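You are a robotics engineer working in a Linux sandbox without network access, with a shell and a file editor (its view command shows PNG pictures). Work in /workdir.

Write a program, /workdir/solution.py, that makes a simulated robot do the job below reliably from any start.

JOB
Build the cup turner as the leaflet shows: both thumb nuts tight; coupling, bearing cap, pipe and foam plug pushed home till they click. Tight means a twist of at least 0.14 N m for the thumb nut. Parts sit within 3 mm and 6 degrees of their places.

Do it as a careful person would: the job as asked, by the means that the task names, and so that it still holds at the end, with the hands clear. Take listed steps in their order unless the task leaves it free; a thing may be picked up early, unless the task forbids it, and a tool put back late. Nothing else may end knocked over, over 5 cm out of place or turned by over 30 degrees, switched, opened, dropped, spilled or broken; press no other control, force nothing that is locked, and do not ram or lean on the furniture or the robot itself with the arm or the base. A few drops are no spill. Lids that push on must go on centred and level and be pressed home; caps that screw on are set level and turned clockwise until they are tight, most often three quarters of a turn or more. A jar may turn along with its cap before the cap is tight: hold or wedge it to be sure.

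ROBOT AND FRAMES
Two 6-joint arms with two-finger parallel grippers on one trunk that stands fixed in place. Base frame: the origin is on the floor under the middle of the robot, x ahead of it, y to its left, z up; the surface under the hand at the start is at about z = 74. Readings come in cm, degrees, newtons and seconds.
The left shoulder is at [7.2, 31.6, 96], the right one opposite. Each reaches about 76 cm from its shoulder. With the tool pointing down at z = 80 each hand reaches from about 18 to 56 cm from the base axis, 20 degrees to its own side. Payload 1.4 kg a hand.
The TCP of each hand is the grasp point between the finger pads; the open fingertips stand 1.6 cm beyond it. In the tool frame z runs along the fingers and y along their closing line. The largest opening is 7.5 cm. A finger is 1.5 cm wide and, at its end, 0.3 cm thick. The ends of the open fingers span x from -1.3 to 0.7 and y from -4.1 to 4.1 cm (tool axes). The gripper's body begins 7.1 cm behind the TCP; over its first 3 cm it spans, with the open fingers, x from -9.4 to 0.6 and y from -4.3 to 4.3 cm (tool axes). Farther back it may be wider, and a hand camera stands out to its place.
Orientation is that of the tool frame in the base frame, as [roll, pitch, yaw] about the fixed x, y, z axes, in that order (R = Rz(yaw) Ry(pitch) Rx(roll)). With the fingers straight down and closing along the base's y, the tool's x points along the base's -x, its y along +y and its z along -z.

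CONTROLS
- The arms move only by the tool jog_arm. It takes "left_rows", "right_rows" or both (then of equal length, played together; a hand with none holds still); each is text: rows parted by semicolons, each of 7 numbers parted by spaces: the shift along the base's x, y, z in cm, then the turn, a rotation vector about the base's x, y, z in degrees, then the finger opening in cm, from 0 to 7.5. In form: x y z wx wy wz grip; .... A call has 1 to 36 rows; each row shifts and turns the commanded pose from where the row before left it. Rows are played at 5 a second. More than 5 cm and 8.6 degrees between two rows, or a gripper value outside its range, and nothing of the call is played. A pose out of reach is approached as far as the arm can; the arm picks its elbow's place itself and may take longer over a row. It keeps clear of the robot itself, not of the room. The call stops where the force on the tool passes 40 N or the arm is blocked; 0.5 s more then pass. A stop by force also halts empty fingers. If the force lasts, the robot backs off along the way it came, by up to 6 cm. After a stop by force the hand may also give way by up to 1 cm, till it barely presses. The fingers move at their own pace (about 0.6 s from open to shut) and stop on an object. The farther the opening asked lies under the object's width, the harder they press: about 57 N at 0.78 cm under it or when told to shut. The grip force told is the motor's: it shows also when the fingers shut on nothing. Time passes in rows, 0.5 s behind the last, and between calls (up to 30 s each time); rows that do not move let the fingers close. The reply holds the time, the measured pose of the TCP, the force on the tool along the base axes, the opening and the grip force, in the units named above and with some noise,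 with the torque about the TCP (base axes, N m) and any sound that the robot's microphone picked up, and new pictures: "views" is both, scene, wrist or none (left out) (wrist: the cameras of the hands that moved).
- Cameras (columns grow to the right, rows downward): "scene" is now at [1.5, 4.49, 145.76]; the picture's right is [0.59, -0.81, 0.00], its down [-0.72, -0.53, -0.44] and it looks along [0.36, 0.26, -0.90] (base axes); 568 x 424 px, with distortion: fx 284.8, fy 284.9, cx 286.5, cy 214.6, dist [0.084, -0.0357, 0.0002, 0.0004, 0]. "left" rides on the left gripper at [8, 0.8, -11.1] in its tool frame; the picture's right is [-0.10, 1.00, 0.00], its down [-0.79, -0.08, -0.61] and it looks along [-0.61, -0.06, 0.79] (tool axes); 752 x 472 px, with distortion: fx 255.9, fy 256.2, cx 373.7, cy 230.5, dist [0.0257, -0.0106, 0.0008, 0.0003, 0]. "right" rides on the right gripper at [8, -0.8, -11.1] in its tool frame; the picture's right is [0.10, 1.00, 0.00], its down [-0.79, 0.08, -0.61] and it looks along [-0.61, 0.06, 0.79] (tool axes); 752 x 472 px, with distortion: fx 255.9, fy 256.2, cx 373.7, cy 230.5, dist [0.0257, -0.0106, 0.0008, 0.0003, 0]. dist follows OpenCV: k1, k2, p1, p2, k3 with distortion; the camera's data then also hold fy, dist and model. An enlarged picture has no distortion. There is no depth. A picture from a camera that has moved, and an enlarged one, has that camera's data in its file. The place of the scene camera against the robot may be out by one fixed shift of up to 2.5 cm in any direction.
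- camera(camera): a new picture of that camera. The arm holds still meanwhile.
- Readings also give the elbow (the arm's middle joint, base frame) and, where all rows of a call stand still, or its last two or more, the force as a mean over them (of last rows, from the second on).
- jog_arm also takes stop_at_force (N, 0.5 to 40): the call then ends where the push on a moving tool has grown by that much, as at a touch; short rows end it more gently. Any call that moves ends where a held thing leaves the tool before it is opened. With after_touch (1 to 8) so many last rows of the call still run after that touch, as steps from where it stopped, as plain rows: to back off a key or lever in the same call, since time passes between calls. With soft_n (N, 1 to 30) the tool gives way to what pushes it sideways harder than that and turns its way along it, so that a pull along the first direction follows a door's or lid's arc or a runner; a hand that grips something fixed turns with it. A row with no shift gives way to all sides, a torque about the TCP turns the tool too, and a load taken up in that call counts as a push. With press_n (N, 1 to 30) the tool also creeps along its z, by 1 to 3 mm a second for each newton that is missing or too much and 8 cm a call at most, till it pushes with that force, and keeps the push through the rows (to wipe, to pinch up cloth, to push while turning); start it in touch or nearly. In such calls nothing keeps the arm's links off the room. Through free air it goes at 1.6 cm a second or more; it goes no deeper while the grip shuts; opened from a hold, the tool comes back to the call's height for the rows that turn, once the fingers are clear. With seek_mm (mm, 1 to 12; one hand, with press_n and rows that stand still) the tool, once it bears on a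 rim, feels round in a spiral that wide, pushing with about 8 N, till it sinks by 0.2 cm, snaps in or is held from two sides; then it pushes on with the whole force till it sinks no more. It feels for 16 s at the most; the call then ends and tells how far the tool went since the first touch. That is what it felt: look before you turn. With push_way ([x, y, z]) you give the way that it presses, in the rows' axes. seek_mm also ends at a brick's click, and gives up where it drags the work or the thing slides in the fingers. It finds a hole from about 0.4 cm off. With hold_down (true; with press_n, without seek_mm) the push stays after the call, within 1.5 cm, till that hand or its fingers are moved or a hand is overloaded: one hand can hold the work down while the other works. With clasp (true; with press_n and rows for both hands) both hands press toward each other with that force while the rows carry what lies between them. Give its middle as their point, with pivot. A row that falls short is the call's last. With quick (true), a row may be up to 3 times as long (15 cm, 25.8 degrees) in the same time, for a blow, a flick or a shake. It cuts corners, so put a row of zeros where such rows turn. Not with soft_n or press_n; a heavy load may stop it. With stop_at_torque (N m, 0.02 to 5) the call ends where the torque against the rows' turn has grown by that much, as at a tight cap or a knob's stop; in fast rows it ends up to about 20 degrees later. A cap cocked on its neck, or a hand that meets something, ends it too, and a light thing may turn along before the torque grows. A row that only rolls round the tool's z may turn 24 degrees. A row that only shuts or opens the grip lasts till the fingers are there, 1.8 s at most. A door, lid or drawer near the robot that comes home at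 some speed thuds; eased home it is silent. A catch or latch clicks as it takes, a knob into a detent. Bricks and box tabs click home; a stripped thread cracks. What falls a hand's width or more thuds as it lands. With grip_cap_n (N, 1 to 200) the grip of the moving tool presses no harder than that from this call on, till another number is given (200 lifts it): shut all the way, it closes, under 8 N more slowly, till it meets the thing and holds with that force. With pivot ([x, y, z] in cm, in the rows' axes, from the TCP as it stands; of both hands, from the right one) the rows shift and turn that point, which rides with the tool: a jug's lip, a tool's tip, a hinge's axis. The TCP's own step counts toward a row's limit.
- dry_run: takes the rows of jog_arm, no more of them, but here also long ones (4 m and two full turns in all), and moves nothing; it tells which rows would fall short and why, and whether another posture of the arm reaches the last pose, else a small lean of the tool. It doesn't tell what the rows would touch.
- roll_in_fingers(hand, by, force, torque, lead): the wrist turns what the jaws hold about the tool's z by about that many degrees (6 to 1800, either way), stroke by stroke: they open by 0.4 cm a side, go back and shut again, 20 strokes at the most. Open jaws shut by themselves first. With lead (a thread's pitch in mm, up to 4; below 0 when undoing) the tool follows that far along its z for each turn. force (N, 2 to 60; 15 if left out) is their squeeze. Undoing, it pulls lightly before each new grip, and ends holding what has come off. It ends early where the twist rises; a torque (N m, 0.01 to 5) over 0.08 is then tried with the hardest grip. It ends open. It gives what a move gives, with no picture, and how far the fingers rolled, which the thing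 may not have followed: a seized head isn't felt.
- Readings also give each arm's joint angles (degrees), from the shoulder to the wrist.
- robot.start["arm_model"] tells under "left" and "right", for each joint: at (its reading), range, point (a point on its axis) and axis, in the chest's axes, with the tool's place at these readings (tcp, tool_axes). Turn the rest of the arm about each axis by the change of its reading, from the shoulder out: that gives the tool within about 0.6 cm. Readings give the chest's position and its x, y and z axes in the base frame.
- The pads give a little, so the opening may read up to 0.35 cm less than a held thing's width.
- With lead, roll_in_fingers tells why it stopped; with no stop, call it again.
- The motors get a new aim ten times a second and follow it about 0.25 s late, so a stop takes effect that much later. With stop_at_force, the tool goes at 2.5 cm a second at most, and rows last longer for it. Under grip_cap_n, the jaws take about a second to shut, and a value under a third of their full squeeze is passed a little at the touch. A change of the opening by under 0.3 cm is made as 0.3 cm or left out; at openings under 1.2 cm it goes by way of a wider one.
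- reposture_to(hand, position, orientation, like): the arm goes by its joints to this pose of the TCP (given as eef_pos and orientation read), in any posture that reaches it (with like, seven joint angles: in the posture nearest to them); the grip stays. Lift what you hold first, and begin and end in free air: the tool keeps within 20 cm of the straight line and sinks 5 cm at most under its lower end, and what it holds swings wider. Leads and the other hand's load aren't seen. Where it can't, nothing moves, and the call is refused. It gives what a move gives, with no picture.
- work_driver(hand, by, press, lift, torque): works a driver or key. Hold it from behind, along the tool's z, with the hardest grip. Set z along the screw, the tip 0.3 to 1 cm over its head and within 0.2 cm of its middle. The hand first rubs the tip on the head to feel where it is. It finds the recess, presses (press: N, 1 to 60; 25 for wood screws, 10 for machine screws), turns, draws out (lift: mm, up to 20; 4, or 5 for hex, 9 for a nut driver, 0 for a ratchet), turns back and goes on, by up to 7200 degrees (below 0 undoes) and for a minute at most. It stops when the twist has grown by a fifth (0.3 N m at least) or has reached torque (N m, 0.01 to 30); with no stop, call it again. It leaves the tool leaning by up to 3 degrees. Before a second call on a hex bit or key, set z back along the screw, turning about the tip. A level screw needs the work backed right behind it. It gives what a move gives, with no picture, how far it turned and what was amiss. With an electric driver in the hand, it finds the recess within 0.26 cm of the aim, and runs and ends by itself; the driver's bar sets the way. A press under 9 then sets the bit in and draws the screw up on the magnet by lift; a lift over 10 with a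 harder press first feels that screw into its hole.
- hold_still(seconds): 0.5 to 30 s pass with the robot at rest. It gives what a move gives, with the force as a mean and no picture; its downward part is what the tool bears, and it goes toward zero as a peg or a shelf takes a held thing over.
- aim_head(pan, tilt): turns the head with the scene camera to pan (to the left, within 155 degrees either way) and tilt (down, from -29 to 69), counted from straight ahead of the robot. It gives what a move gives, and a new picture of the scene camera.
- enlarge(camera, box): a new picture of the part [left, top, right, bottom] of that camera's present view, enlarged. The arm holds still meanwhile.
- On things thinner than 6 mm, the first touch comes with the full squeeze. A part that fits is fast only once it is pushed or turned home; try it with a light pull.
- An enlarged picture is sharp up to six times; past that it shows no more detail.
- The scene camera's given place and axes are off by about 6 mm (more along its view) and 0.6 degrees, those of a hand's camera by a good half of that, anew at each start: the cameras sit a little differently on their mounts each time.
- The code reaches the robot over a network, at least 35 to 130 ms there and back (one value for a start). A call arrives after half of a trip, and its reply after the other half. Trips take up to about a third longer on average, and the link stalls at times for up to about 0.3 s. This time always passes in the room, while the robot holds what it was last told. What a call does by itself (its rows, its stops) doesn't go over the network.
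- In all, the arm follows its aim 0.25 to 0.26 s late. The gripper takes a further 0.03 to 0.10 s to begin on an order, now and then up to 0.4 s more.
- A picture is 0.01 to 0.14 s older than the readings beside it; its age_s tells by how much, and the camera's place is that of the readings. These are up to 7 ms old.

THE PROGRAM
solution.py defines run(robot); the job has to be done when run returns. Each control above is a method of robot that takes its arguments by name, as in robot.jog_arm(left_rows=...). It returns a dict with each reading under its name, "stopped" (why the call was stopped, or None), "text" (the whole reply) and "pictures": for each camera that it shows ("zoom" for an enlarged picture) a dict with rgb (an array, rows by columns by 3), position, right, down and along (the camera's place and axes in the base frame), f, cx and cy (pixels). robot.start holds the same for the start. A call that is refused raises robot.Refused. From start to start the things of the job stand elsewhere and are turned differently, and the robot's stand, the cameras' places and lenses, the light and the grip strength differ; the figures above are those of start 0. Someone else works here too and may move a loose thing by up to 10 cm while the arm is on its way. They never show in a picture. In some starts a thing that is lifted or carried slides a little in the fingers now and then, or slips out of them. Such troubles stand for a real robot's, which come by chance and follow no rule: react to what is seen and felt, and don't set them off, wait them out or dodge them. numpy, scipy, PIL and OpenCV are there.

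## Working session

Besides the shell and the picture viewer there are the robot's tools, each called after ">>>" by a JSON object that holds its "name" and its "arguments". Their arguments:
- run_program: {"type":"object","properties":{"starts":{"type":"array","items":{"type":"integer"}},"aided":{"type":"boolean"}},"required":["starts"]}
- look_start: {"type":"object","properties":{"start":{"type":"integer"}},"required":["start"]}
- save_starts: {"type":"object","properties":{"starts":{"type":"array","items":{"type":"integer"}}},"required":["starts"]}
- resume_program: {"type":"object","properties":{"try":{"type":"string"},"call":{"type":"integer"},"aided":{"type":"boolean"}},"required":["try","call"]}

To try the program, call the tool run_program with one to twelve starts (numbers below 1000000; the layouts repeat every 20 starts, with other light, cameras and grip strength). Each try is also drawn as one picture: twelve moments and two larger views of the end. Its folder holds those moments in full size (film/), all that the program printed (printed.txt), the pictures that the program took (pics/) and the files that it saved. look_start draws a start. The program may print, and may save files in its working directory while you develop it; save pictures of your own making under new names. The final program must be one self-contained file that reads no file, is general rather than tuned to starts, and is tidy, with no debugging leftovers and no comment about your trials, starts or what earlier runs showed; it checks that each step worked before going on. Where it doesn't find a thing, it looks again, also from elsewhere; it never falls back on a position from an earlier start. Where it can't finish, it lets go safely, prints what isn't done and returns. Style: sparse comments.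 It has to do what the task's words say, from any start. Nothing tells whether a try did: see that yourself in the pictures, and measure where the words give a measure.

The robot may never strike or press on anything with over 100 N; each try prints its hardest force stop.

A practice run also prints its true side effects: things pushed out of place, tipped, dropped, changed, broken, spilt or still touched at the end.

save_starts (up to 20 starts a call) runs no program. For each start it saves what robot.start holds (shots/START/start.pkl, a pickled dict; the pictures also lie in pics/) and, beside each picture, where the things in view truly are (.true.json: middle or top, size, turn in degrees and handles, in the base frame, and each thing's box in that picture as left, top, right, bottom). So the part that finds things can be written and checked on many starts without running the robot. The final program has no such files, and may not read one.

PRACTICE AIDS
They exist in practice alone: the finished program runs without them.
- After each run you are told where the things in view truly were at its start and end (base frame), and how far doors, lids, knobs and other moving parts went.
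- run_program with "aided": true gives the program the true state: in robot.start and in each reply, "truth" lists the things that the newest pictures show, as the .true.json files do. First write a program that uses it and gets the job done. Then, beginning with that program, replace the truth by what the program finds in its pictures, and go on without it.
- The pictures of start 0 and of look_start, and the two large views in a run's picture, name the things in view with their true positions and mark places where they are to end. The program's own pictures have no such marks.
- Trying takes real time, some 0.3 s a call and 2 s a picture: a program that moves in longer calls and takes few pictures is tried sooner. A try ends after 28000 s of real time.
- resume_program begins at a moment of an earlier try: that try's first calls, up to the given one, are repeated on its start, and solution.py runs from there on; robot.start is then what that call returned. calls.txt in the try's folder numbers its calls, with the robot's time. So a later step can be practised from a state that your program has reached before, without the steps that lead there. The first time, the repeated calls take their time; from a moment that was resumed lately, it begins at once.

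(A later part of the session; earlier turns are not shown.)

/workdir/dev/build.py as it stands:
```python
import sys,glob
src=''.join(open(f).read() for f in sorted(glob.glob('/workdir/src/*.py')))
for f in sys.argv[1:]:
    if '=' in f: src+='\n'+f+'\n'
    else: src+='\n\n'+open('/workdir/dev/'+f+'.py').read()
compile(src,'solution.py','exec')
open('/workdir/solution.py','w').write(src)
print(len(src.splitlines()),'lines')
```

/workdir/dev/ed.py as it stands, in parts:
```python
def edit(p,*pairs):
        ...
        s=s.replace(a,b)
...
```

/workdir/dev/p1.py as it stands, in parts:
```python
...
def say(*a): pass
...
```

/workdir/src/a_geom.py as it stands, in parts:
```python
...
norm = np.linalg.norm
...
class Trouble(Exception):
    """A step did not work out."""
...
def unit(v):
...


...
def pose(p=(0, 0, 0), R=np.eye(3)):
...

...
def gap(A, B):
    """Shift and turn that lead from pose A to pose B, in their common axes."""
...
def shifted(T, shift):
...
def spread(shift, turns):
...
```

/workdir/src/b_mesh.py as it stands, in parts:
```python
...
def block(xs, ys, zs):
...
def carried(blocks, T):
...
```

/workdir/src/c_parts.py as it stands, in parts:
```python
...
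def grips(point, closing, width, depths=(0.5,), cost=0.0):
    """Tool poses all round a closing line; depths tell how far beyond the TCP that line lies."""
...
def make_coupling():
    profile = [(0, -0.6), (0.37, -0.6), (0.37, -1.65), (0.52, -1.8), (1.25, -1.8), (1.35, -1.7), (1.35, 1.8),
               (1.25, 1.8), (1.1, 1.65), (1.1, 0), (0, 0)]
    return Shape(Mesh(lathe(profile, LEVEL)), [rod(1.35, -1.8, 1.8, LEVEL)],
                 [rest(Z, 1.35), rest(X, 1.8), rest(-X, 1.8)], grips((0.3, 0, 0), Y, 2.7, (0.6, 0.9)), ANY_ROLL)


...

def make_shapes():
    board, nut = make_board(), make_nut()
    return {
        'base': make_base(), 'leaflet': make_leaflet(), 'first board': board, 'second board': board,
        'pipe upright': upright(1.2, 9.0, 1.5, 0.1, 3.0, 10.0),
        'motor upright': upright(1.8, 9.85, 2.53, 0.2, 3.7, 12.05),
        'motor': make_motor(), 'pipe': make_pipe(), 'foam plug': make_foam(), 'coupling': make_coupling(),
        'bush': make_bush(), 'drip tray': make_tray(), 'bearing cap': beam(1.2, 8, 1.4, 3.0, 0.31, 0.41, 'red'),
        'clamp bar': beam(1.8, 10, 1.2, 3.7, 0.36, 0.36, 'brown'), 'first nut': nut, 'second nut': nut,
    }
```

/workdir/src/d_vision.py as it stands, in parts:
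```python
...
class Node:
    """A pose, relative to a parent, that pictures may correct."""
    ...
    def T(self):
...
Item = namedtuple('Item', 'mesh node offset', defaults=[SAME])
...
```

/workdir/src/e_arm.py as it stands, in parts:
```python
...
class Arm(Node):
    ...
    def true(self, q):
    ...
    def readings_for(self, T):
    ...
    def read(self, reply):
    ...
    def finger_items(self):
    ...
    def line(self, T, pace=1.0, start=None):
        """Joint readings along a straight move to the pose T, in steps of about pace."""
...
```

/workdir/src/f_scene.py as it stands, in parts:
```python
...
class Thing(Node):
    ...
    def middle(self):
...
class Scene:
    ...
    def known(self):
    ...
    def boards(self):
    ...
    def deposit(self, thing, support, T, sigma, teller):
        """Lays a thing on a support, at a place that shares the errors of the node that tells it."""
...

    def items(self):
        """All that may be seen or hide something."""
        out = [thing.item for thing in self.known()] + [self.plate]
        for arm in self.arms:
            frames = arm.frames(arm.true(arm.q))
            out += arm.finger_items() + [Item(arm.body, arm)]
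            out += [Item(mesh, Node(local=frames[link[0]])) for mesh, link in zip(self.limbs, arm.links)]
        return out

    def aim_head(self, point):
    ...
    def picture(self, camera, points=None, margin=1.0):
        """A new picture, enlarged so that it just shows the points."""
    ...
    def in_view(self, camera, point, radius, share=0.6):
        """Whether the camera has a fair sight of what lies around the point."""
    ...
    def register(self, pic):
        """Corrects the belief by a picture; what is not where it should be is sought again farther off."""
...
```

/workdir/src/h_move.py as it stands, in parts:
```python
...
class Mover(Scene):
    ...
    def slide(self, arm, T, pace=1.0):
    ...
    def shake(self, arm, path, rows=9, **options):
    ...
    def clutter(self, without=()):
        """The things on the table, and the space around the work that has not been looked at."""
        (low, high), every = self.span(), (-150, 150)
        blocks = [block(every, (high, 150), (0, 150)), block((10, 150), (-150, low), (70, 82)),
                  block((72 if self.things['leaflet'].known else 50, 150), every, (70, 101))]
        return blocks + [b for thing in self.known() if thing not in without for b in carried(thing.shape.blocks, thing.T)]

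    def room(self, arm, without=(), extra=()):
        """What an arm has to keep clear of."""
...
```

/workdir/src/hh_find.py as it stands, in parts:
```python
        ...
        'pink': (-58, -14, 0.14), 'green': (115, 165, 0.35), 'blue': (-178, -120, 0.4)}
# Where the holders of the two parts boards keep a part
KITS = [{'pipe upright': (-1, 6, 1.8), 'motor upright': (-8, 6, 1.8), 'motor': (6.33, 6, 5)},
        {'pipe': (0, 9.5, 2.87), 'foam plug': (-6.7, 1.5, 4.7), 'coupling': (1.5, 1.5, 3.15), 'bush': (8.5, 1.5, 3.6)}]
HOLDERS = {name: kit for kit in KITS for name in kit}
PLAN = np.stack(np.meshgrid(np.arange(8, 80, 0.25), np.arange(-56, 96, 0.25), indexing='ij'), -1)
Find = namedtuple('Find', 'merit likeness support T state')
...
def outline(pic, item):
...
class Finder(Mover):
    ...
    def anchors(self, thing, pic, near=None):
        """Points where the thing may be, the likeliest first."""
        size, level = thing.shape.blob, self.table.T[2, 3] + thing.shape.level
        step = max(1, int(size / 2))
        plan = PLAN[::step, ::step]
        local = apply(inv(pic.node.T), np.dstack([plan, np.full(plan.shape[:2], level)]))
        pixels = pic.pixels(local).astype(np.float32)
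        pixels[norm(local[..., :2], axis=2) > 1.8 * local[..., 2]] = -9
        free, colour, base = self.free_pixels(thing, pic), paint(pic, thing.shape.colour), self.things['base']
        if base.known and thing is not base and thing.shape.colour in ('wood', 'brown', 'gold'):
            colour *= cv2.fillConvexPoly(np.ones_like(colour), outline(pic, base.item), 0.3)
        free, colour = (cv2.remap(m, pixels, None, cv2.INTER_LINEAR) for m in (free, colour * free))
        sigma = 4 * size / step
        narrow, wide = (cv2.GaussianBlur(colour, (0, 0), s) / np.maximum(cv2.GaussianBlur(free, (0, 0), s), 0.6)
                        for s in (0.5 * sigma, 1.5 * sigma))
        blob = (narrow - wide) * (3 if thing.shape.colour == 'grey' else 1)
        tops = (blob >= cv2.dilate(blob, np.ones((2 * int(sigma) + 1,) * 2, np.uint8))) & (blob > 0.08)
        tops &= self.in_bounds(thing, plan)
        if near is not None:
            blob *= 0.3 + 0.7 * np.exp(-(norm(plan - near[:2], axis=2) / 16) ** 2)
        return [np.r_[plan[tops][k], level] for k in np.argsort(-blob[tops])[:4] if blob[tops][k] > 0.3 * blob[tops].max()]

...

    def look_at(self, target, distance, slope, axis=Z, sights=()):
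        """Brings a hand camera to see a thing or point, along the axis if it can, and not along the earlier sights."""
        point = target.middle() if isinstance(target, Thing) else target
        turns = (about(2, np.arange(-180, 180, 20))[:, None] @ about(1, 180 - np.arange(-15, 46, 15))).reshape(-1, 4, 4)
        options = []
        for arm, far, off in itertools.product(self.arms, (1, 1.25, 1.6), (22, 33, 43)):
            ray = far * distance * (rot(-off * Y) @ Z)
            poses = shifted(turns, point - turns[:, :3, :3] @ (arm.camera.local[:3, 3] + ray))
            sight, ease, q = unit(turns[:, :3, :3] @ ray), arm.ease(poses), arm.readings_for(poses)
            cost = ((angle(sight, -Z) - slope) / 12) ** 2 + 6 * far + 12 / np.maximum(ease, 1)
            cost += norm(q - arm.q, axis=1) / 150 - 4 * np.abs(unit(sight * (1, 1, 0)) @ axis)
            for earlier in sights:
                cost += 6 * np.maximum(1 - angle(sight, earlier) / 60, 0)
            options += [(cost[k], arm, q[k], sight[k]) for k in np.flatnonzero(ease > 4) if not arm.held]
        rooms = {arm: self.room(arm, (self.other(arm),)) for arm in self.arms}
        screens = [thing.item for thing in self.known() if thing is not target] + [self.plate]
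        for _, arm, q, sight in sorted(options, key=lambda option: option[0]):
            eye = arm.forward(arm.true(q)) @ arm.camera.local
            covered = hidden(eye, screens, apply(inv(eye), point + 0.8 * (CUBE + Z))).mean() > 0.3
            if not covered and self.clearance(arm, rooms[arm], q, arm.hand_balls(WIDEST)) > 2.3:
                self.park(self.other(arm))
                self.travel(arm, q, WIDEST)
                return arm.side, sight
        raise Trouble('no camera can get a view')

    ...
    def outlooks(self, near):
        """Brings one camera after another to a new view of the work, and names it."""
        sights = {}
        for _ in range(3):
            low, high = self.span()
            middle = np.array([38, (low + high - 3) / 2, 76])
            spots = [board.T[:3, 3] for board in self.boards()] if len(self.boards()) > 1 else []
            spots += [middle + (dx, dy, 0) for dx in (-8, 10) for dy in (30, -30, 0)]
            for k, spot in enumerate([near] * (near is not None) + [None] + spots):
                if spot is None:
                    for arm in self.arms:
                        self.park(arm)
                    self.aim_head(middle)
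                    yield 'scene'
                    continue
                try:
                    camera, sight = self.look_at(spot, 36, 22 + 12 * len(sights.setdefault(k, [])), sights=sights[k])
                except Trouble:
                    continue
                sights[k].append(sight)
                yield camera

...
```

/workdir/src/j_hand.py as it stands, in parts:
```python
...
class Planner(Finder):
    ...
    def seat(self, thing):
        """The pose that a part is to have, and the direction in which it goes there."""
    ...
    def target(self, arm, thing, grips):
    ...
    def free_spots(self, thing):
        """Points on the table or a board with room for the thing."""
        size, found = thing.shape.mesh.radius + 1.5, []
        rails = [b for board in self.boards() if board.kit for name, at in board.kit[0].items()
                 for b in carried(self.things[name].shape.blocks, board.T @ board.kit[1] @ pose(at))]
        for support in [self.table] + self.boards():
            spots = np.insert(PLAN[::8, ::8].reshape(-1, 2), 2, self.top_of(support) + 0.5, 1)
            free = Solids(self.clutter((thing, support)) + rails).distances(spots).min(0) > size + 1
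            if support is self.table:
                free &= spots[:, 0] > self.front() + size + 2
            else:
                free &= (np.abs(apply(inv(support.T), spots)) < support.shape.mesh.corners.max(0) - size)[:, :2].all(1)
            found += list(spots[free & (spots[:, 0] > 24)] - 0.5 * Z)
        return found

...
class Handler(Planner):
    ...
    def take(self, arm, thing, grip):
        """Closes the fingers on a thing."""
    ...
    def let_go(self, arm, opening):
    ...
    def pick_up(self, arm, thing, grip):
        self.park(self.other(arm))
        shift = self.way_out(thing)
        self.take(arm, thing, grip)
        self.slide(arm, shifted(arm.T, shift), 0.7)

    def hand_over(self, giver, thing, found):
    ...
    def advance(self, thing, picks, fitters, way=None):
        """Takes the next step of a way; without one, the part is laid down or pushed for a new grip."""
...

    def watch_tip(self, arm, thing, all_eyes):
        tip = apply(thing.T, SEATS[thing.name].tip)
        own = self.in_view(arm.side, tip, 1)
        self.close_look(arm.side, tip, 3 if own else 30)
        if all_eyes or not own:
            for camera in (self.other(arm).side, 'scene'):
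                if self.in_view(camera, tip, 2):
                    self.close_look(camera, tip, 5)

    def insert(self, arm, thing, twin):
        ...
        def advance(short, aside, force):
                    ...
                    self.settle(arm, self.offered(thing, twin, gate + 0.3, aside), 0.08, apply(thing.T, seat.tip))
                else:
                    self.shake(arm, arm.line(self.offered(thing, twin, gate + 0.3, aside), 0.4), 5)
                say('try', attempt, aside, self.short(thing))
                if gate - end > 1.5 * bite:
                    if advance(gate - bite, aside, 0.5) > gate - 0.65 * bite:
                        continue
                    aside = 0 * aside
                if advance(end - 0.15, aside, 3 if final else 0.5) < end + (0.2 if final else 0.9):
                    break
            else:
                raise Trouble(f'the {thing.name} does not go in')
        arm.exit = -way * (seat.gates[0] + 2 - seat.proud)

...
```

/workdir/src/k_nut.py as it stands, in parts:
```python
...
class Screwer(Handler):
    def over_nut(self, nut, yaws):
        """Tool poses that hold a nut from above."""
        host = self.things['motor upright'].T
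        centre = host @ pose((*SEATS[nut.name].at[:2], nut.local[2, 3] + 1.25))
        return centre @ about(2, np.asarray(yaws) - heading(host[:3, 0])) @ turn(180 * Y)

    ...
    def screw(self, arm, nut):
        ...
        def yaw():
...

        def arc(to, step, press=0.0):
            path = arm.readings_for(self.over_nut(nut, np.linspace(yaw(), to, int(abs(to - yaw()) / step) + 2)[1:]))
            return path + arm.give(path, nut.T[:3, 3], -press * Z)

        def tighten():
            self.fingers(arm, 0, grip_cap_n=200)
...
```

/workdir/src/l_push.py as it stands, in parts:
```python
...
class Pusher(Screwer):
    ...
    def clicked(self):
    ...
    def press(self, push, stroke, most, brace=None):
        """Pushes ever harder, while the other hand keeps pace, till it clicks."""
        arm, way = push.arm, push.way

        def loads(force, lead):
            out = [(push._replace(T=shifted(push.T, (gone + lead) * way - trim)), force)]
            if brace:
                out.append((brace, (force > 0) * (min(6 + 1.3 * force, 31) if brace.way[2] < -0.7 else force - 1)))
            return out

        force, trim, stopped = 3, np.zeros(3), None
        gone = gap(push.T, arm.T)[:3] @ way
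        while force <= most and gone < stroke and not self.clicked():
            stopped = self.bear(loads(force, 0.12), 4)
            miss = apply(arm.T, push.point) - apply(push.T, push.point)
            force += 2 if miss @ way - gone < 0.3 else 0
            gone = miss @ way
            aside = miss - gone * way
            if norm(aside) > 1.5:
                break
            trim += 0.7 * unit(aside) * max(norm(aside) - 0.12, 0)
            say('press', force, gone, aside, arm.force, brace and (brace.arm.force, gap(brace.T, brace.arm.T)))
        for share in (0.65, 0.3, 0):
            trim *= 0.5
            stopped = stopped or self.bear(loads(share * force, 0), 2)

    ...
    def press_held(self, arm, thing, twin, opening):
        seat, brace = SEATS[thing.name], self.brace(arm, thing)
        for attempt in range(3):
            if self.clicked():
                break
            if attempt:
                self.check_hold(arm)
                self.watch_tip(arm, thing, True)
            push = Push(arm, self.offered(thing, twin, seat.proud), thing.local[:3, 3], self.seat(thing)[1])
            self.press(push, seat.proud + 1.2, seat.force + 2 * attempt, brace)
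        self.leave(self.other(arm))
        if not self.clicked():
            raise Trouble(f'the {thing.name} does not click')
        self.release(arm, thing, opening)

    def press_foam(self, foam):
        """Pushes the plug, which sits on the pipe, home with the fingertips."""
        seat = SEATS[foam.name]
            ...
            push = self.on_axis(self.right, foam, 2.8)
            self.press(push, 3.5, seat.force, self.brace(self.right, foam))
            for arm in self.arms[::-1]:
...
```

```bash
cd /workdir; export OMP_NUM_THREADS=1 OPENBLAS_NUM_THREADS=1; cat > /tmp/e.py <<'E'
exec(open('/workdir/dev/ed.py').read())
edit('src/hh_find.py',
"""        if base.known and thing is not base and thing.shape.colour in ('wood', 'brown', 'gold'):
            colour *= cv2.fillConvexPoly(np.ones_like(colour), outline(pic, base.item), 0.3)
""",
"""        hull = outline(pic, base.item) if base.known and thing is not base else None
        if hull is not None and thing.shape.colour in ('wood', 'brown', 'gold'):
            colour *= cv2.fillConvexPoly(np.ones_like(colour), hull, 0.3)
""",
"""# Where the holders of the two parts boards keep a part
KITS = [{'pipe upright': (-1, 6, 1.8), 'motor upright': (-8, 6, 1.8), 'motor': (6.33, 6, 5)},
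        {'pipe': (0, 9.5, 2.87), 'foam plug': (-6.7, 1.5, 4.7), 'coupling': (1.5, 1.5, 3.15), 'bush': (8.5, 1.5, 3.6)}]
HOLDERS = {name: kit for kit in KITS for name in kit}
""", "",
"""        rooms = {arm: self.room(arm, (self.other(arm),)) for arm in self.arms}
        screens = [thing.item for thing in self.known() if thing is not target] + [self.plate]
""",
"""        rooms = {arm: self.room(arm, (self.other(arm),) * (not self.other(arm).held)) for arm in self.arms}
        screens = [thing.item for thing in self.known() if thing is not target] + [self.plate]
        screens += [item for arm in self.arms if arm.held for item in self.arm_items(arm)]
""")
edit('src/c_parts.py', """def make_shapes():""",
"""# Where the holders of the two parts boards keep a part, and the room that their rails take up
KITS = [{'pipe upright': (-1, 6, 1.8), 'motor upright': (-8, 6, 1.8), 'motor': (6.33, 6, 5)},
        {'pipe': (0, 9.5, 2.87), 'foam plug': (-6.7, 1.5, 4.7), 'coupling': (1.5, 1.5, 3.15), 'bush': (8.5, 1.5, 3.6)}]
HOLDERS = {name: kit for kit in KITS for name in kit}
RAILS = {'motor': [block((5.5, 7.2), (4.1, 7.9), (1.8, 3))], 'foam plug': [block((-9, -4.4), (-0.6, 3.6), (1.8, 2.25))],
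         'pipe': [block((x - 1, x + 1), (7.3, 11.7), (1.8, 2.25)) for x in (-7, 7)],
         'coupling': [block((0.3, 2.7), (-1.2, 4.2), (1.8, 2.25))], 'bush': [block((7.3, 9.7), (-1.5, 4.5), (1.8, 2.25))]}


def make_shapes():""",
"grips((0.3, 0, 0), Y, 2.7, (0.6, 0.9))", "grips((0.3, 0, 0), Y, 2.7, (0.8, 1.05))")
edit('src/f_scene.py',
"""    def items(self):
        \"\"\"All that may be seen or hide something.\"\"\"
        out = [thing.item for thing in self.known()] + [self.plate]
        for arm in self.arms:
            frames = arm.frames(arm.true(arm.q))
            out += arm.finger_items() + [Item(arm.body, arm)]
            out += [Item(mesh, Node(local=frames[link[0]])) for mesh, link in zip(self.limbs, arm.links)]
        return out
""",
"""    def arm_items(self, arm):
        frames = arm.frames(arm.true(arm.q))
        limbs = [Item(mesh, Node(local=frames[link[0]])) for mesh, link in zip(self.limbs, arm.links)]
        return arm.finger_items() + [Item(arm.body, arm)] + limbs

    def items(self):
        \"\"\"All that may be seen or hide something.\"\"\"
        return [thing.item for thing in self.known()] + [self.plate] + self.arm_items(self.left) + self.arm_items(self.right)
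""")
edit('src/h_move.py',
"""        return blocks + [b for thing in self.known() if thing not in without for b in carried(thing.shape.blocks, thing.T)]
""",
"""        for kit, frame in [(board.kit[0], board.T @ board.kit[1]) for board in self.boards() if board.kit]:
            blocks += carried([b for name in kit for b in RAILS.get(name, [])], frame)
        return blocks + [b for thing in self.known() if thing not in without for b in carried(thing.shape.blocks, thing.T)]
""")
edit('src/j_hand.py',
"""        rails = [b for board in self.boards() if board.kit for name, at in board.kit[0].items()
                 for b in carried(self.things[name].shape.blocks, board.T @ board.kit[1] @ pose(at))]
""",
"""        places = [b for board in self.boards() if board.kit for name, at in board.kit[0].items()
                  for b in carried(self.things[name].shape.blocks, board.T @ board.kit[1] @ pose(at))]
""", "self.clutter((thing, support)) + rails)", "self.clutter((thing, support)) + places)",
"""        self.take(arm, thing, grip)
        self.slide(arm, shifted(arm.T, shift), 0.7)
""",
"""        lay = thing.parent, thing.T
        self.take(arm, thing, grip)
        start = arm.T
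        self.shake(arm, arm.line(shifted(start, 1.2 * unit(shift)), 0.6), 3)
        say('lifted', arm.force, gap(start, arm.T))
        if arm.force @ unit(shift) < -5.5 and not self.whim % 2:
            self.slide(arm, start, 0.6)
            self.let_go(arm, grip.opening)
            self.deposit(thing, *lay, spread(0.2, 2), arm)
            raise Trouble(f'the {thing.name} does not come free')
        self.slide(arm, shifted(start, shift), 0.7)
""",
"""        if all_eyes or not own:
            for camera in (self.other(arm).side, 'scene'):
""",
"""        if all_eyes or thing.name == 'bearing cap':
            self.witness(arm, tip)
        if all_eyes or not own:
            for camera in (self.other(arm).side, 'scene'):
""",
"""    def watch_tip(self, arm, thing, all_eyes):""",
"""    def witness(self, arm, tip):
        \"\"\"Has the other hand look at a point from across this hand's line of sight.\"\"\"
        other, sight = self.other(arm), unit(tip - arm.camera.T[:3, 3])
        if other.exit is None and not (self.in_view(other.side, tip, 2) and norm(tip - other.camera.T[:3, 3]) < 36):
            with contextlib.suppress(Trouble):
                self.look_at(arm.held, 22, 60, np.cross(sight, Z), [sight], tip)
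                self.register(self.picture(other.side))

    def watch_tip(self, arm, thing, all_eyes):""",
"""                if advance(end - 0.15, aside, 3 if final else 0.5) < end + (0.2 if final else 0.9):""",
"""                if advance(end - 0.15, aside, 3 if final else 0.5) < end + (min((gate - end) / 3, 0.2) if final else 0.9):""")
edit('src/hh_find.py',
"""    def look_at(self, target, distance, slope, axis=Z, sights=()):""", """    def look_at(self, target, distance, slope, axis=Z, sights=(), point=None):""",
"""        point = target.middle() if isinstance(target, Thing) else target
""", """        point = target.middle() if point is None else point
""",
"self.look_at(spot, 36, 22 + 12 * len(sights.setdefault(k, [])), sights=sights[k])",
"self.look_at(None, 36, 22 + 12 * len(sights.setdefault(k, [])), Z, sights[k], spot)",
"Brings a hand camera to see a thing or point, along the axis if it can, and not along the earlier sights.",
"Brings a hand camera to see a thing or a point, along the axis if it can, and not along earlier sights.")
edit('src/k_nut.py', "nut.local[2, 3] + 1.25", "nut.local[2, 3] + 1.38",
"""        def arc(to, step, press=0.0):
            path = arm.readings_for(self.over_nut(nut, np.linspace(yaw(), to, int(abs(to - yaw()) / step) + 2)[1:]))
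""",
"""        def arc(to, step, press=0.0):
            poses = self.over_nut(nut, np.linspace(yaw(), to, int(abs(to - yaw()) / step) + 2)[1:])
            poses[:-1, 2, 3] += 0.3 * (not press)
            path = arm.readings_for(poses)
""")
edit('src/l_push.py', "while force <= most and gone < stroke and not self.clicked():", "while force <= most and gone < stroke + 0.04 * force and not self.clicked():",
"self.press(push, seat.proud + 1.2,", "self.press(push, seat.proud + 0.8,", "self.press(push, 3.5,", "self.press(push, 3.0,")
E
python /tmp/e.py; grep -n "look_at(" src/*.py | cut -c1-150; cat dev/p1.py; (time python dev/p1.py 11 16 0) 2>&1 | cut -c1-260
```

```text
src/hh_find.py:217:    def look_at(self, target, distance, slope, axis=Z, sights=(), point=None):
src/hh_find.py:264:            camera, sight = self.look_at(thing, 21 + shape.mesh.radius, 45, axis, sights)
src/hh_find.py:290:            camera, sight = self.look_at(cap, 21, 62 if abs(normal[2]) < 0.7 else 25, normal * (1, 1, 0), sights)
src/hh_find.py:323:                    camera, sight = self.look_at(None, 36, 22 + 12 * len(sights.setdefault(k, [])), Z, sights[k], spot)
src/j_hand.py:359:                self.look_at(arm.held, 22, 60, np.cross(sight, Z), [sight], tip)
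# offline plan of the whole job
exec(open('/workdir/dev/ts.py').read())
_say=say
def say(*a): pass
def stance_cost(s, f, *a):
    out=[]
    def touch(arm,node,point,way,turns,opening):
        try: out.append(f'{s.stance(arm,node,point,way,turns,opening)[0]:.0f}')
        except Trouble as t: out.append('FAIL')
    s.touch=touch; f(*a); return out[0] if out else ''
def plan(n):
    s=truth_scene(n); b=s.base; t0=time.time()
    for k in range(3):
        m = s.base_move()
        if not m: break
        b.local=inv(s.table.T)@m[2]
    line=f'{n} {b.T[:2,3].round()} {heading(b.T[:3,0]):.0f} '
    def step(th, way, picks, fitters):
        way=way or any(picks.values()) and s.way(th,picks,outlet:=s.shelf(th,fitters),s.arms)
        if not way:
            f=next(s.sweeps(th),None)
            if not f: return f'NONE{[len(p) for p in picks.values()]},'
            T=shifted(th.T,f[3])
            if th.shape.slant(T)>7: T=pose((*T[:2,3],74.65))
            s.put(th,th.parent,T,np.zeros(6)); return f'nudge{nm(f[0])}{f[3][:2].round()},'
        if way.meeting:
            a=s.other(way.arm); g,t,_=(st:=outlet(a,th,[way.meeting.taken])).cheapest(); place=st.places[t]
        else: place=way.place
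        s.put(th,s.under(th,place[:3,3],0)[0],place,np.zeros(6))
        return f'shelf{nm(way.arm)}{"x"*bool(way.meeting)}{way.cost:.0f}{place[:2,3].round()},'
    for th in s.strays():
        if norm((th.T-b.T)[:2,3])<26:
            for k in range(3):
                if s.handy(th): break
                line+=f'EARLY {nm(th)}:'+step(th,None,{a:s.picks(a,th) for a in s.arms},s.arms)+' '
    for name in SEATS:
        th=s.things[name]; t1=time.time(); fitters=[s.right] if name=='pipe' else s.arms; txt=''
        for k in range(3):
            picks={a:s.picks(a,th) for a in s.arms}
            way=s.way(th,picks,s.target,fitters)
            if way: break
            txt+=step(th,None,picks,fitters)
        arm=s.right
        if way:
            arm=s.other(way.arm) if way.meeting else way.arm
            txt+=f'{nm(way.arm)}{"x"*bool(way.meeting)}{way.cost:.0f}'
        if SEATS[name].force and name!='foam plug': txt+='b'+stance_cost(s,s.brace,arm,th)
        s.put(th,s.things[SEATS[name].host],s.seat(th)[0],np.zeros(6)); th.fitted=True
        if name=='foam plug': txt+='p'+stance_cost(s,s.on_axis,s.right,th,2.8)+'b'+stance_cost(s,s.brace,s.right,th)
        if 'nut' in name: txt+='s'+'/'.join(f'{-np.diff(s.swing(a,th))[0]}' for a in s.arms)
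        line+=f'{nm(th)}:{txt}'+(f'({time.time()-t1:.0f}s)' if time.time()-t1>8 else '')+' '
    print(line,f'{time.time()-t0:.0f}s',flush=True)
for n in map(int,sys.argv[1:]): plan(n)
11 [38. 14.] -90 MU:L1 PU:L1 tray:R6 motor:L2 bar:L4 n1:L3s230/0 n2:L3s235/0 coup:R10b4 bush:R3 cap:Lx17b pipe:R8b4 foam:L6p4b4  22s
16 [41. 10.] -93 MU:L1 PU:L1 tray:L4 motor:L2 bar:L4 n1:L4s225/0 n2:L3s230/0 coup:R10b4 bush:R3 cap:Lx16b pipe:R8b4 foam:R6p4b4  18s
0 [32. 30.] -90 MU:L2 PU:L1 tray:L5 motor:L2 bar:L6 n1:L3s230/0 n2:L4s235/0 coup:L7b6 bush:L2 cap:shelfLx22[52.  0.],L7b pipe:R9b7 foam:L6p4b7  21s

real	1m9.151s
user	1m8.900s
sys	0m0.148s
```

```bash
cd /workdir; python dev/build.py hooks t8 MAXT=4 MAXS=2200; df -h /workdir | tail -1; du -sh runs
```

```text
2837 lines
/dev/vda        252G  3.4G   78G   5% /
1.9G	runs
```

>>> {"name": "run_program", "arguments": {"starts": [36,31,26,20,22,25,28,29]}}

```text
start 36: the program ran to its end; ended at 1151 s after 486 calls; force stops 0; side effects: ct bush is still touched; picture: runs/042_start36/film.png
truly, at the start (base frame, cm): turner base middle [41.1, 10.3, 75.0], turned -93.0 degrees; motor upright middle [45.1, 50.3, 81.0], turned -90.0 degrees; pipe upright middle [45.1, 43.3, 80.0], turned -90.0 degrees; drip tray middle [28.7, -14.2, 76.7], turned -90.0 degrees; geared motor middle [45.1, 35.2, 79.0], turned 94.0 degrees; clamp bar middle [25.2, 52.2, 76.4], turned -166.0 degrees; bearing bush middle [40.1, -29.5, 77.6], turned -103.0 degrees; thumb nut middle [31.9, 46.5, 76.4], turned -49.0 degrees; thumb nut middle [28.8, 26.8, 74.6], turned -138.0 degrees; shaft coupling middle [39.4, -22.5, 77.1], turned 96.0 degrees; bearing cap middle [36.5, 50.4, 76.4], turned 55.0 degrees; banded pipe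 middle [47.2, -20.2, 76.8], turned -103.0 degrees; green foam plug middle [38.5, -14.3, 78.6], turned -84.0 degrees; motor parts board middle [39.1, 42.3, 75.4], turned -90.0 degrees; pipe parts board middle [37.7, -21.2, 75.0], turned -84.0 degrees
truly, at the end (base frame, cm): turner base middle [41.1, 10.4, 75.0], turned -93.0 degrees; motor upright middle [41.7, 21.9, 81.3], turned -93.0 degrees; pipe upright middle [41.1, 10.9, 80.3], turned -93.0 degrees; drip tray middle [40.7, 1.9, 76.6], turned -93.0 degrees; geared motor middle [41.6, 21.1, 83.6], turned 157.0 degrees; clamp bar middle [41.6, 21.9, 86.6], turned 86.0 degrees; bearing bush middle [41.0, 11.0, 88.3], turned -1.0 degrees; thumb nut middle [38.0, 22.1, 87.8], turned 29.0 degrees; thumb nut middle [45.4, 21.6, 87.8], turned 132.0 degrees; shaft coupling middle [41.5, 18.5, 83.6], turned -3.0 degrees; bearing cap middle [36.5, 50.4, 76.4], turned 113.0 degrees; banded pipe middle [47.2, -20.2, 76.8], turned 71.0 degrees; green foam plug middle [38.5, -14.3, 78.7], turned 179.0 degrees; cup turner leaflet middle [67.4, 18.5, 87.3], turned -86.0 degrees; motor parts board middle [39.1, 42.3, 75.4], turned -90.0 degrees; pipe parts board middle [37.7, -21.2, 75.0], turned -84.0 degrees
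t=1151 done: 8 troubles: ['38:the left arm was stopped', '348:the left arm was stopped', '484:no grip is found for the bush', '485:no grip is found for the bush', '486:no grip is found for the bush']
ll
    if len(DEV.get('troubles', [])) > globals().get('MAXT', 3) or DEV['t'] > globals().get('MAXS', 2500): raise RuntimeError('dev stop')
                                                                                                          ^^^^^^^^^^^^^^^^^^^^^^^^^^^^^^
RuntimeError: dev stop

done 1161s real, cpu 219

start 31: the program ran to its end; ended at 1617 s after 744 calls; force stops 0; side effects: none; picture: runs/042_start31/film.png
truly, at the start (base frame, cm): turner base middle [29.3, 9.8, 75.0], turned -11.0 degrees; motor upright middle [40.0, 55.4, 81.0], turned -103.0 degrees; pipe upright middle [38.4, 48.6, 80.0], turned -103.0 degrees; drip tray middle [24.5, -14.7, 76.7], turned 58.0 degrees; geared motor middle [36.6, 40.7, 79.0], turned 82.0 degrees; clamp bar middle [28.0, 46.0, 76.4], turned -20.0 degrees; bearing bush middle [35.0, -24.6, 77.6], turned -159.0 degrees; thumb nut middle [31.3, 58.1, 76.4], turned 86.0 degrees; thumb nut middle [29.0, 31.8, 74.6], turned 121.0 degrees; shaft coupling middle [35.3, -17.5, 77.1], turned 88.0 degrees; bearing cap middle [22.4, 53.1, 76.4], turned 58.0 degrees; banded pipe middle [43.3, -16.4, 76.8], turned -159.0 degrees; green foam plug middle [35.6, -9.4, 78.6], turned -92.0 degrees; motor parts board middle [32.3, 49.0, 75.4], turned -103.0 degrees; pipe parts board middle [33.8, -16.0, 75.0], turned -92.0 degrees; purple t-shirt middle [35.1, -54.0, 76.8], its own corners (two of the hem, then the upper outer ends) [[33.3, -60.3, 74.2], [42.0, -57.4, 74.2], [44.7, -54.4, 74.1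], [26.9, -58.4, 74.1]], the middle of its top edge [37.2, -44.0, 74.2], 20% lying open
truly, at the end (base frame, cm): turner base middle [33.0, 11.9, 75.0], turned -90.0 degrees; motor upright middle [33.1, 23.4, 81.4], turned -90.0 degrees; pipe upright middle [33.0, 12.3, 80.4], turned -90.0 degrees; drip tray middle [32.9, 3.4, 76.6], turned 90.0 degrees; geared motor middle [33.1, 22.6, 83.6], turned -91.0 degrees; clamp bar middle [33.1, 23.6, 86.6], turned -91.0 degrees; bearing bush middle [33.0, 12.3, 83.6], turned 1.0 degrees; thumb nut middle [29.4, 23.6, 87.8], turned -92.0 degrees; thumb nut middle [36.8, 23.5, 87.8], turned 27.0 degrees; shaft coupling middle [33.1, 20.0, 83.6], turned 139.0 degrees; bearing cap middle [33.0, 12.3, 85.8], turned 90.0 degrees; banded pipe middle [33.0, 10.0, 83.5], turned 174.0 degrees; green foam plug middle [32.9, 1.2, 83.4], turned 172.0 degrees; motor parts board middle [32.2, 49.3, 75.4], turned -103.0 degrees; purple t-shirt middle [35.1, -54.0, 76.8], its own corners (two of the hem, then the upper outer ends) [[33.3, -60.3, 74.2], [42.0, -57.4, 74.2], [44.7, -54.4, 74.1], [26.9, -58.4, 74.1]], the middle of its top edge [37.2, -44.0, 74.2], 20% lying open
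t=1603 done: 12 troubles: ['537:the bearing cap does not click', '613:the bearing cap does not click']
done 1783s real, cpu 236

start 26: the program ran to its end; ended at 1318 s after 541 calls; force stops 0; side effects: ct coupling is still touched; picture: runs/042_start26/film.png
truly, at the start (base frame, cm): turner base middle [35.9, 25.1, 75.0], turned -96.0 degrees; motor upright middle [49.5, 63.9, 81.0], turned -104.0 degrees; pipe upright middle [47.8, 57.1, 80.0], turned -104.0 degrees; drip tray middle [35.0, 2.0, 76.7], turned 82.0 degrees; geared motor middle [45.9, 49.2, 79.0], turned 84.0 degrees; clamp bar middle [38.9, 68.6, 76.4], turned -157.0 degrees; bearing bush middle [44.1, -14.2, 77.6], turned -112.0 degrees; thumb nut middle [57.4, 63.6, 76.4], turned 56.0 degrees; thumb nut middle [27.6, 45.7, 74.6], turned -14.0 degrees; shaft coupling middle [43.8, -7.2, 77.1], turned 93.0 degrees; bearing cap middle [25.2, 60.5, 74.7], turned 145.0 degrees; banded pipe middle [51.8, -5.3, 76.8], turned -112.0 degrees; green foam plug middle [43.5, 1.0, 78.6], turned -88.0 degrees; motor parts board middle [41.8, 57.6, 75.4], turned -104.0 degrees; pipe parts board middle [42.3, -5.7, 75.0], turned -88.0 degrees
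truly, at the end (base frame, cm): turner base middle [35.5, 25.2, 75.0], turned -95.0 degrees; motor upright middle [36.3, 45.6, 77.0], turned -72.0 degrees; pipe upright middle [35.6, 25.7, 80.3], turned -95.0 degrees; drip tray middle [34.9, 16.8, 76.6], turned 85.0 degrees; geared motor middle [36.2, 47.8, 77.8], turned -87.0 degrees; clamp bar middle [36.0, 50.8, 77.0], turned 88.0 degrees; bearing bush middle [44.1, -14.2, 77.6], turned -179.0 degrees; thumb nut middle [32.3, 51.8, 77.1], turned 3.0 degrees; thumb nut middle [39.7, 52.3, 77.1], turned -177.0 degrees; shaft coupling middle [38.2, -9.4, 85.4], turned 34.0 degrees; bearing cap middle [25.2, 60.5, 74.7], turned 145.0 degrees; banded pipe middle [51.8, -5.3, 76.8], turned -179.0 degrees; green foam plug middle [43.5, 1.0, 78.6], turned -89.0 degrees; pipe parts board middle [42.3, -5.7, 75.0], turned -88.0 degrees; purple t-shirt middle [45.1, -44.0, 76.8], its own corners (two of the hem, then the upper outer ends) [[43.3, -50.3, 74.2], [52.0, -47.4, 74.2], [54.7, -44.4, 74.1], [36.9, -48.4, 74.1]], the middle of its top edge [47.2, -34.0, 74.2], 20% lying open; cup turner leaflet middle [72.2, 17.4, 87.3], turned -93.0 degrees
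t=1316 done: 7 troubles: ['171:the fingers missed the clamp bar', '464:the coupling does not click', '496:the coupling does not click', '514:the fingers missed the coupling', '541:no grip is found for the coupling']
ll
    if len(DEV.get('troubles', [])) > globals().get('MAXT', 3) or DEV['t'] > globals().get('MAXS', 2500): raise RuntimeError('dev stop')
                                                                                                          ^^^^^^^^^^^^^^^^^^^^^^^^^^^^^^
RuntimeError: dev stop

done 1496s real, cpu 315

start 20: the program ran to its end; ended at 1445 s after 653 calls; force stops 0; side effects: none; picture: runs/042_start20/film.png
truly, at the start (base frame, cm): turner base middle [32.5, 30.0, 75.0], turned -90.0 degrees; motor upright middle [37.2, 70.3, 81.0], turned -89.0 degrees; pipe upright middle [37.4, 63.3, 80.0], turned -89.0 degrees; drip tray middle [19.7, 11.2, 76.7], turned 67.0 degrees; geared motor middle [37.6, 55.2, 79.0], turned 97.0 degrees; clamp bar middle [45.1, 72.1, 76.4], turned -4.0 degrees; bearing bush middle [31.6, -8.9, 77.6], turned -95.0 degrees; thumb nut middle [31.1, 59.6, 76.4], turned 131.0 degrees; thumb nut middle [29.8, 47.2, 74.6], turned 6.0 degrees; shaft coupling middle [31.8, -1.8, 77.1], turned 89.0 degrees; bearing cap middle [19.9, 66.8, 76.4], turned 180.0 degrees; banded pipe middle [39.8, -0.5, 76.8], turned -95.0 degrees; green foam plug middle [31.9, 6.4, 78.6], turned -91.0 degrees; pipe parts board middle [30.3, -0.3, 75.0], turned -91.0 degrees; motor parts board middle [31.4, 62.2, 75.4], turned -89.0 degrees; purple t-shirt middle [35.1, -39.0, 76.8], its own corners (two of the hem, then the upper outer ends) [[33.3, -45.3, 74.2], [42.0, -42.4, 74.2], [44.7, -39.4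, 74.1], [26.9, -43.4, 74.1]], the middle of its top edge [37.2, -29.0, 74.2], 20% lying open
truly, at the end (base frame, cm): turner base middle [32.9, 35.0, 75.0], turned -90.0 degrees; motor upright middle [33.0, 46.5, 81.3], turned -90.0 degrees; pipe upright middle [32.9, 35.5, 80.3], turned -90.0 degrees; drip tray middle [32.9, 26.5, 76.6], turned -91.0 degrees; clamp bar middle [33.0, 46.6, 86.6], turned -91.0 degrees; bearing bush middle [31.6, -8.9, 77.6], turned -179.0 degrees; thumb nut middle [29.3, 46.5, 87.8], turned -38.0 degrees; shaft coupling middle [43.5, 18.2, 75.3], turned 90.0 degrees; bearing cap middle [19.9, 66.8, 76.4], turned -177.0 degrees; banded pipe middle [39.8, -0.5, 76.8], turned -179.0 degrees; green foam plug middle [31.9, 6.4, 78.6], turned -92.0 degrees; cup turner leaflet middle [65.1, 27.5, 87.3], turned -87.0 degrees; pipe parts board middle [30.3, -0.3, 75.0], turned -91.0 degrees; purple t-shirt middle [35.1, -39.0, 76.8], its own corners (two of the hem, then the upper outer ends) [[33.3, -45.3, 74.2], [42.0, -42.4, 74.2], [44.7, -39.4, 74.1], [26.9, -43.4, 74.1]], the middle of its top edge [37.2, -29.0, 74.2], 20% lying open
t=1445 done: 7 troubles: ['414:the coupling does not click', '450:the right hand cannot reach the work', '458:a pose is out of reach', '559:no grip is found for the coupling', '653:no grip is found for the coupling']
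ll
    if len(DEV.get('troubles', [])) > globals().get('MAXT', 3) or DEV['t'] > globals().get('MAXS', 2500): raise RuntimeError('dev stop')
                                                                                                          ^^^^^^^^^^^^^^^^^^^^^^^^^^^^^^
RuntimeError: dev stop

done 1606s real, cpu 270

start 22: the program ran to its end; ended at 1653 s after 790 calls; force stops 1, the hardest at 44 N; side effects: ct pipe post is still touched; ct keeper is still touched; picture: runs/042_start22/film.png
truly, at the start (base frame, cm): turner base middle [50.9, 10.7, 75.0], turned -85.0 degrees; motor upright middle [53.5, 49.1, 81.0], turned -102.0 degrees; pipe upright middle [52.0, 42.2, 80.0], turned -102.0 degrees; drip tray middle [35.8, -23.2, 76.7], turned 95.0 degrees; geared motor middle [50.3, 34.3, 79.0], turned 83.0 degrees; clamp bar middle [36.4, 50.3, 76.4], turned 9.0 degrees; bearing bush middle [46.3, -28.2, 77.6], turned 134.0 degrees; thumb nut middle [45.2, 40.5, 76.4], turned -12.0 degrees; thumb nut middle [37.3, 31.2, 75.0], turned -158.0 degrees; shaft coupling middle [45.8, -21.2, 77.1], turned 94.0 degrees; bearing cap middle [40.8, 38.0, 76.4], turned -12.0 degrees; banded pipe middle [53.7, -19.1, 76.8], turned 134.0 degrees; green foam plug middle [45.2, -13.0, 78.6], turned -86.0 degrees; pipe parts board middle [44.2, -19.8, 75.0], turned -86.0 degrees; motor parts board middle [45.9, 42.5, 75.4], turned -102.0 degrees
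truly, at the end (base frame, cm): turner base middle [37.3, 9.2, 75.0], turned -90.0 degrees; motor upright middle [37.3, 20.7, 81.3], turned -89.0 degrees; pipe upright middle [37.3, 9.9, 80.4], turned -90.0 degrees; drip tray middle [37.4, 0.7, 76.6], turned 90.0 degrees; geared motor middle [37.3, 19.9, 83.6], turned 10.0 degrees; clamp bar middle [37.3, 20.8, 86.6], turned -89.0 degrees; bearing bush middle [37.3, 10.1, 83.6], turned -90.0 degrees; thumb nut middle [33.6, 20.6, 87.8], turned 3.0 degrees; thumb nut middle [41.0, 20.7, 87.8], turned -139.0 degrees; shaft coupling middle [37.3, 17.3, 83.6], turned 178.0 degrees; bearing cap middle [37.3, 10.2, 85.9], turned 91.0 degrees; banded pipe middle [53.7, -19.1, 76.8], turned -166.0 degrees; green foam plug middle [45.2, -13.0, 78.7], turned 5.0 degrees; motor parts board middle [45.9, 42.5, 75.4], turned -102.0 degrees; pipe parts board middle [44.2, -19.8, 75.0], turned -86.0 degrees; cup turner leaflet middle [80.1, 11.2, 87.3], turned -97.0 degrees
t=1653 done: 9 troubles: ['242:the left arm was stopped', '576:the bearing cap does not click', '645:the bearing cap does not click', '718:the bearing cap does not click', '790:the bearing cap does not click']
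ll
    if len(DEV.get('troubles', [])) > globals().get('MAXT', 3) or DEV['t'] > globals().get('MAXS', 2500): raise RuntimeError('dev stop')
                                                                                                          ^^^^^^^^^^^^^^^^^^^^^^^^^^^^^^
RuntimeError: dev stop

done 1924s real, cpu 249

start 25: the program ran to its end; ended at 1413 s after 601 calls; force stops 1, the hardest at 41 N; side effects: ct coupling is still touched; ct pipe post is still touched; picture: runs/042_start25/film.png
truly, at the start (base frame, cm): turner base middle [32.5, 20.0, 75.0], turned -90.0 degrees; motor upright middle [39.1, 60.1, 81.0], turned -87.0 degrees; pipe upright middle [39.5, 53.1, 80.0], turned -87.0 degrees; drip tray middle [21.3, 0.6, 76.7], turned 70.0 degrees; geared motor middle [39.9, 45.0, 79.0], turned 96.0 degrees; clamp bar middle [26.1, 59.9, 76.4], turned -87.0 degrees; bearing bush middle [31.7, -18.2, 77.6], turned -102.0 degrees; thumb nut middle [21.1, 50.0, 76.4], turned 18.0 degrees; thumb nut middle [31.8, 37.0, 74.6], turned -29.0 degrees; shaft coupling middle [31.9, -11.2, 77.1], turned 88.0 degrees; bearing cap middle [28.9, 48.2, 76.4], turned 13.0 degrees; banded pipe middle [40.0, -9.9, 76.8], turned -102.0 degrees; green foam plug middle [32.2, -3.0, 78.6], turned -92.0 degrees; pipe parts board middle [30.5, -9.6, 75.0], turned -92.0 degrees; motor parts board middle [33.5, 51.8, 75.4], turned -87.0 degrees; purple t-shirt middle [35.1, -49.0, 76.8], its own corners (two of the hem, then the upper outer ends) [[33.3, -55.3, 74.2], [42.0, -52.4, 74.2], [44.7, -49.4, 74.1], [26.9, -53.4, 74.1]], the middle of its top edge [37.2, -39.0, 74.2], 20% lying open
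truly, at the end (base frame, cm): turner base middle [39.5, 18.0, 75.0], turned -65.0 degrees; motor upright middle [34.6, 28.4, 81.3], turned -65.0 degrees; pipe upright middle [39.4, 18.3, 80.4], turned -65.0 degrees; drip tray middle [43.0, 10.4, 76.6], turned 115.0 degrees; geared motor middle [34.9, 27.8, 83.6], turned -83.0 degrees; clamp bar middle [34.5, 28.5, 86.6], turned -65.0 degrees; bearing bush middle [31.6, -18.3, 77.6], turned 178.0 degrees; thumb nut middle [31.2, 26.9, 87.8], turned -46.0 degrees; thumb nut middle [37.9, 30.0, 87.8], turned 148.0 degrees; shaft coupling middle [37.5, 22.0, 83.7], turned 121.0 degrees; bearing cap middle [28.9, 48.2, 76.4], turned -125.0 degrees; banded pipe middle [39.9, -10.1, 76.8], turned -177.0 degrees; green foam plug middle [32.2, -3.1, 78.7], turned -2.0 degrees; pipe parts board middle [30.4, -9.8, 75.0], turned -92.0 degrees; cup turner leaflet middle [63.6, 26.1, 87.3], turned -98.0 degrees; motor parts board middle [33.5, 51.8, 75.4], turned -87.0 degrees
t=1413 done: 7 troubles: ['436:the coupling does not click', '481:the coupling does not click', '540:the coupling does not click', '596:the coupling does not click', '601:the left arm was stopped']
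ll
    if len(DEV.get('troubles', [])) > globals().get('MAXT', 3) or DEV['t'] > globals().get('MAXS', 2500): raise RuntimeError('dev stop')
                                                                                                          ^^^^^^^^^^^^^^^^^^^^^^^^^^^^^^
RuntimeError: dev stop

done 1842s real, cpu 324

start 28: the program ran to its end; ended at 1320 s after 553 calls; force stops 1, the hardest at 40 N; side effects: ct pipe post is still touched; ct keeper is still touched; picture: runs/042_start28/film.png
truly, at the start (base frame, cm): turner base middle [36.4, 18.2, 75.0], turned -172.0 degrees; motor upright middle [45.6, 50.1, 81.0], turned -100.0 degrees; pipe upright middle [44.4, 43.2, 80.0], turned -100.0 degrees; drip tray middle [30.1, -17.2, 76.7], turned -120.0 degrees; geared motor middle [43.0, 35.2, 79.0], turned 85.0 degrees; clamp bar middle [25.9, 55.0, 76.4], turned -114.0 degrees; bearing bush middle [38.2, -23.4, 77.6], turned 127.0 degrees; thumb nut middle [56.3, 43.4, 74.6], turned 150.0 degrees; thumb nut middle [24.1, 32.0, 74.6], turned 56.0 degrees; shaft coupling middle [39.1, -16.5, 77.1], turned 83.0 degrees; bearing cap middle [29.9, 42.7, 76.4], turned -81.0 degrees; banded pipe middle [47.2, -16.0, 76.8], turned 127.0 degrees; green foam plug middle [40.2, -8.4, 78.6], turned -98.0 degrees; pipe parts board middle [37.8, -14.8, 75.0], turned -97.0 degrees; motor parts board middle [38.3, 43.2, 75.4], turned -100.0 degrees; purple t-shirt middle [40.1, -54.0, 76.8], its own corners (two of the hem, then the upper outer ends) [[38.3, -60.3, 74.2], [47.0, -57.4, 74.2], [49.7, -54.4, 74.1], [31.9, -58.4, 74.1]], the middle of its top edge [42.2, -44.0, 74.2], 20% lying open
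truly, at the end (base frame, cm): turner base middle [38.7, 13.7, 75.0], turned -95.0 degrees; motor upright middle [39.8, 25.2, 81.3], turned -96.0 degrees; pipe upright middle [38.7, 14.3, 80.4], turned -95.0 degrees; drip tray middle [38.0, 5.3, 76.6], turned -95.0 degrees; geared motor middle [39.7, 24.5, 83.6], turned 111.0 degrees; clamp bar middle [39.7, 25.3, 86.6], turned 84.0 degrees; bearing bush middle [38.7, 14.3, 83.6], turned -6.0 degrees; thumb nut middle [36.1, 25.6, 87.8], turned 23.0 degrees; thumb nut middle [43.5, 24.8, 87.8], turned 62.0 degrees; shaft coupling middle [39.5, 21.9, 83.5], turned -4.0 degrees; bearing cap middle [38.7, 14.3, 85.9], turned 85.0 degrees; banded pipe middle [47.2, -16.0, 76.8], turned 177.0 degrees; green foam plug middle [40.2, -8.4, 78.6], turned -98.0 degrees; motor parts board middle [38.3, 43.2, 75.4], turned -100.0 degrees; pipe parts board middle [37.8, -14.8, 75.0], turned -97.0 degrees; cup turner leaflet middle [69.0, 18.5, 87.3], turned -81.0 degrees
t=1320 done: 9 troubles: ['186:the first nut is not where it was', '550:the bearing cap does not click', '551:no grip is found for the bearing cap', '552:no grip is found for the bearing cap', '553:no grip is found for the bearing cap']
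ll
    if len(DEV.get('troubles', [])) > globals().get('MAXT', 3) or DEV['t'] > globals().get('MAXS', 2500): raise RuntimeError('dev stop')
                                                                                                          ^^^^^^^^^^^^^^^^^^^^^^^^^^^^^^
RuntimeError: dev stop

done 1480s real, cpu 246

start 29: the program ran to its end; ended at 1710 s after 734 calls; force stops 0; side effects: ct coupling is still touched; picture: runs/042_start29/film.png
truly, at the start (base frame, cm): turner base middle [39.4, 25.4, 75.0], turned -79.0 degrees; motor upright middle [36.2, 64.4, 81.0], turned -88.0 degrees; pipe upright middle [36.4, 57.4, 80.0], turned -88.0 degrees; drip tray middle [25.9, -4.9, 76.7], turned -92.0 degrees; geared motor middle [36.8, 49.3, 79.0], turned 97.0 degrees; clamp bar middle [19.3, 64.8, 76.4], turned -170.0 degrees; bearing bush middle [35.7, -13.6, 77.6], turned 176.0 degrees; thumb nut middle [25.3, 65.3, 76.4], turned 6.0 degrees; thumb nut middle [34.3, 43.5, 75.1], turned 2.0 degrees; shaft coupling middle [35.9, -6.6, 77.1], turned 89.0 degrees; bearing cap middle [46.4, 57.7, 74.6], turned -143.0 degrees; banded pipe middle [43.9, -5.3, 76.8], turned 176.0 degrees; green foam plug middle [36.1, 1.6, 78.6], turned -92.0 degrees; motor parts board middle [30.5, 56.2, 75.4], turned -88.0 degrees; pipe parts board middle [34.4, -5.1, 75.0], turned -92.0 degrees; purple t-shirt middle [35.1, -44.0, 76.8], its own corners (two of the hem, then the upper outer ends) [[33.3, -50.3, 74.2], [42.0, -47.4, 74.2], [44.7, -44.4, 74.1], [26.9, -48.4, 74.1]], the middle of its top edge [37.2, -34.0, 74.2], 20% lying open
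truly, at the end (base frame, cm): turner base middle [39.6, 24.8, 75.0], turned -79.0 degrees; motor upright middle [36.7, 39.3, 81.3], turned -77.0 degrees; pipe upright middle [39.5, 25.3, 80.3], turned -79.0 degrees; drip tray middle [41.3, 16.4, 76.6], turned -79.0 degrees; geared motor middle [36.6, 40.0, 83.6], turned -79.0 degrees; clamp bar middle [36.1, 42.4, 85.5], turned 103.0 degrees; bearing bush middle [35.7, -13.6, 77.6], turned -2.0 degrees; thumb nut middle [32.4, 42.3, 86.7], turned -54.0 degrees; thumb nut middle [39.6, 43.9, 86.5], turned 166.0 degrees; shaft coupling middle [37.3, 37.3, 85.3], turned -75.0 degrees; bearing cap middle [46.4, 57.7, 74.6], turned -143.0 degrees; banded pipe middle [43.9, -5.3, 76.9], turned 179.0 degrees; green foam plug middle [36.1, 1.6, 78.7], turned 14.0 degrees; pipe parts board middle [34.4, -5.1, 75.0], turned -92.0 degrees; motor parts board middle [30.5, 56.2, 75.4], turned -88.0 degrees; cup turner leaflet middle [63.3, 31.4, 87.3], turned -79.0 degrees
t=1710 done: 7 troubles: ['184:the left arm was stopped', '531:the coupling does not click', '599:the coupling does not click', '666:the coupling does not click', '734:the coupling does not click']
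ll
    if len(DEV.get('troubles', [])) > globals().get('MAXT', 3) or DEV['t'] > globals().get('MAXS', 2500): raise RuntimeError('dev stop')
                                                                                                          ^^^^^^^^^^^^^^^^^^^^^^^^^^^^^^
RuntimeError: dev stop

done 2254s real, cpu 339
```

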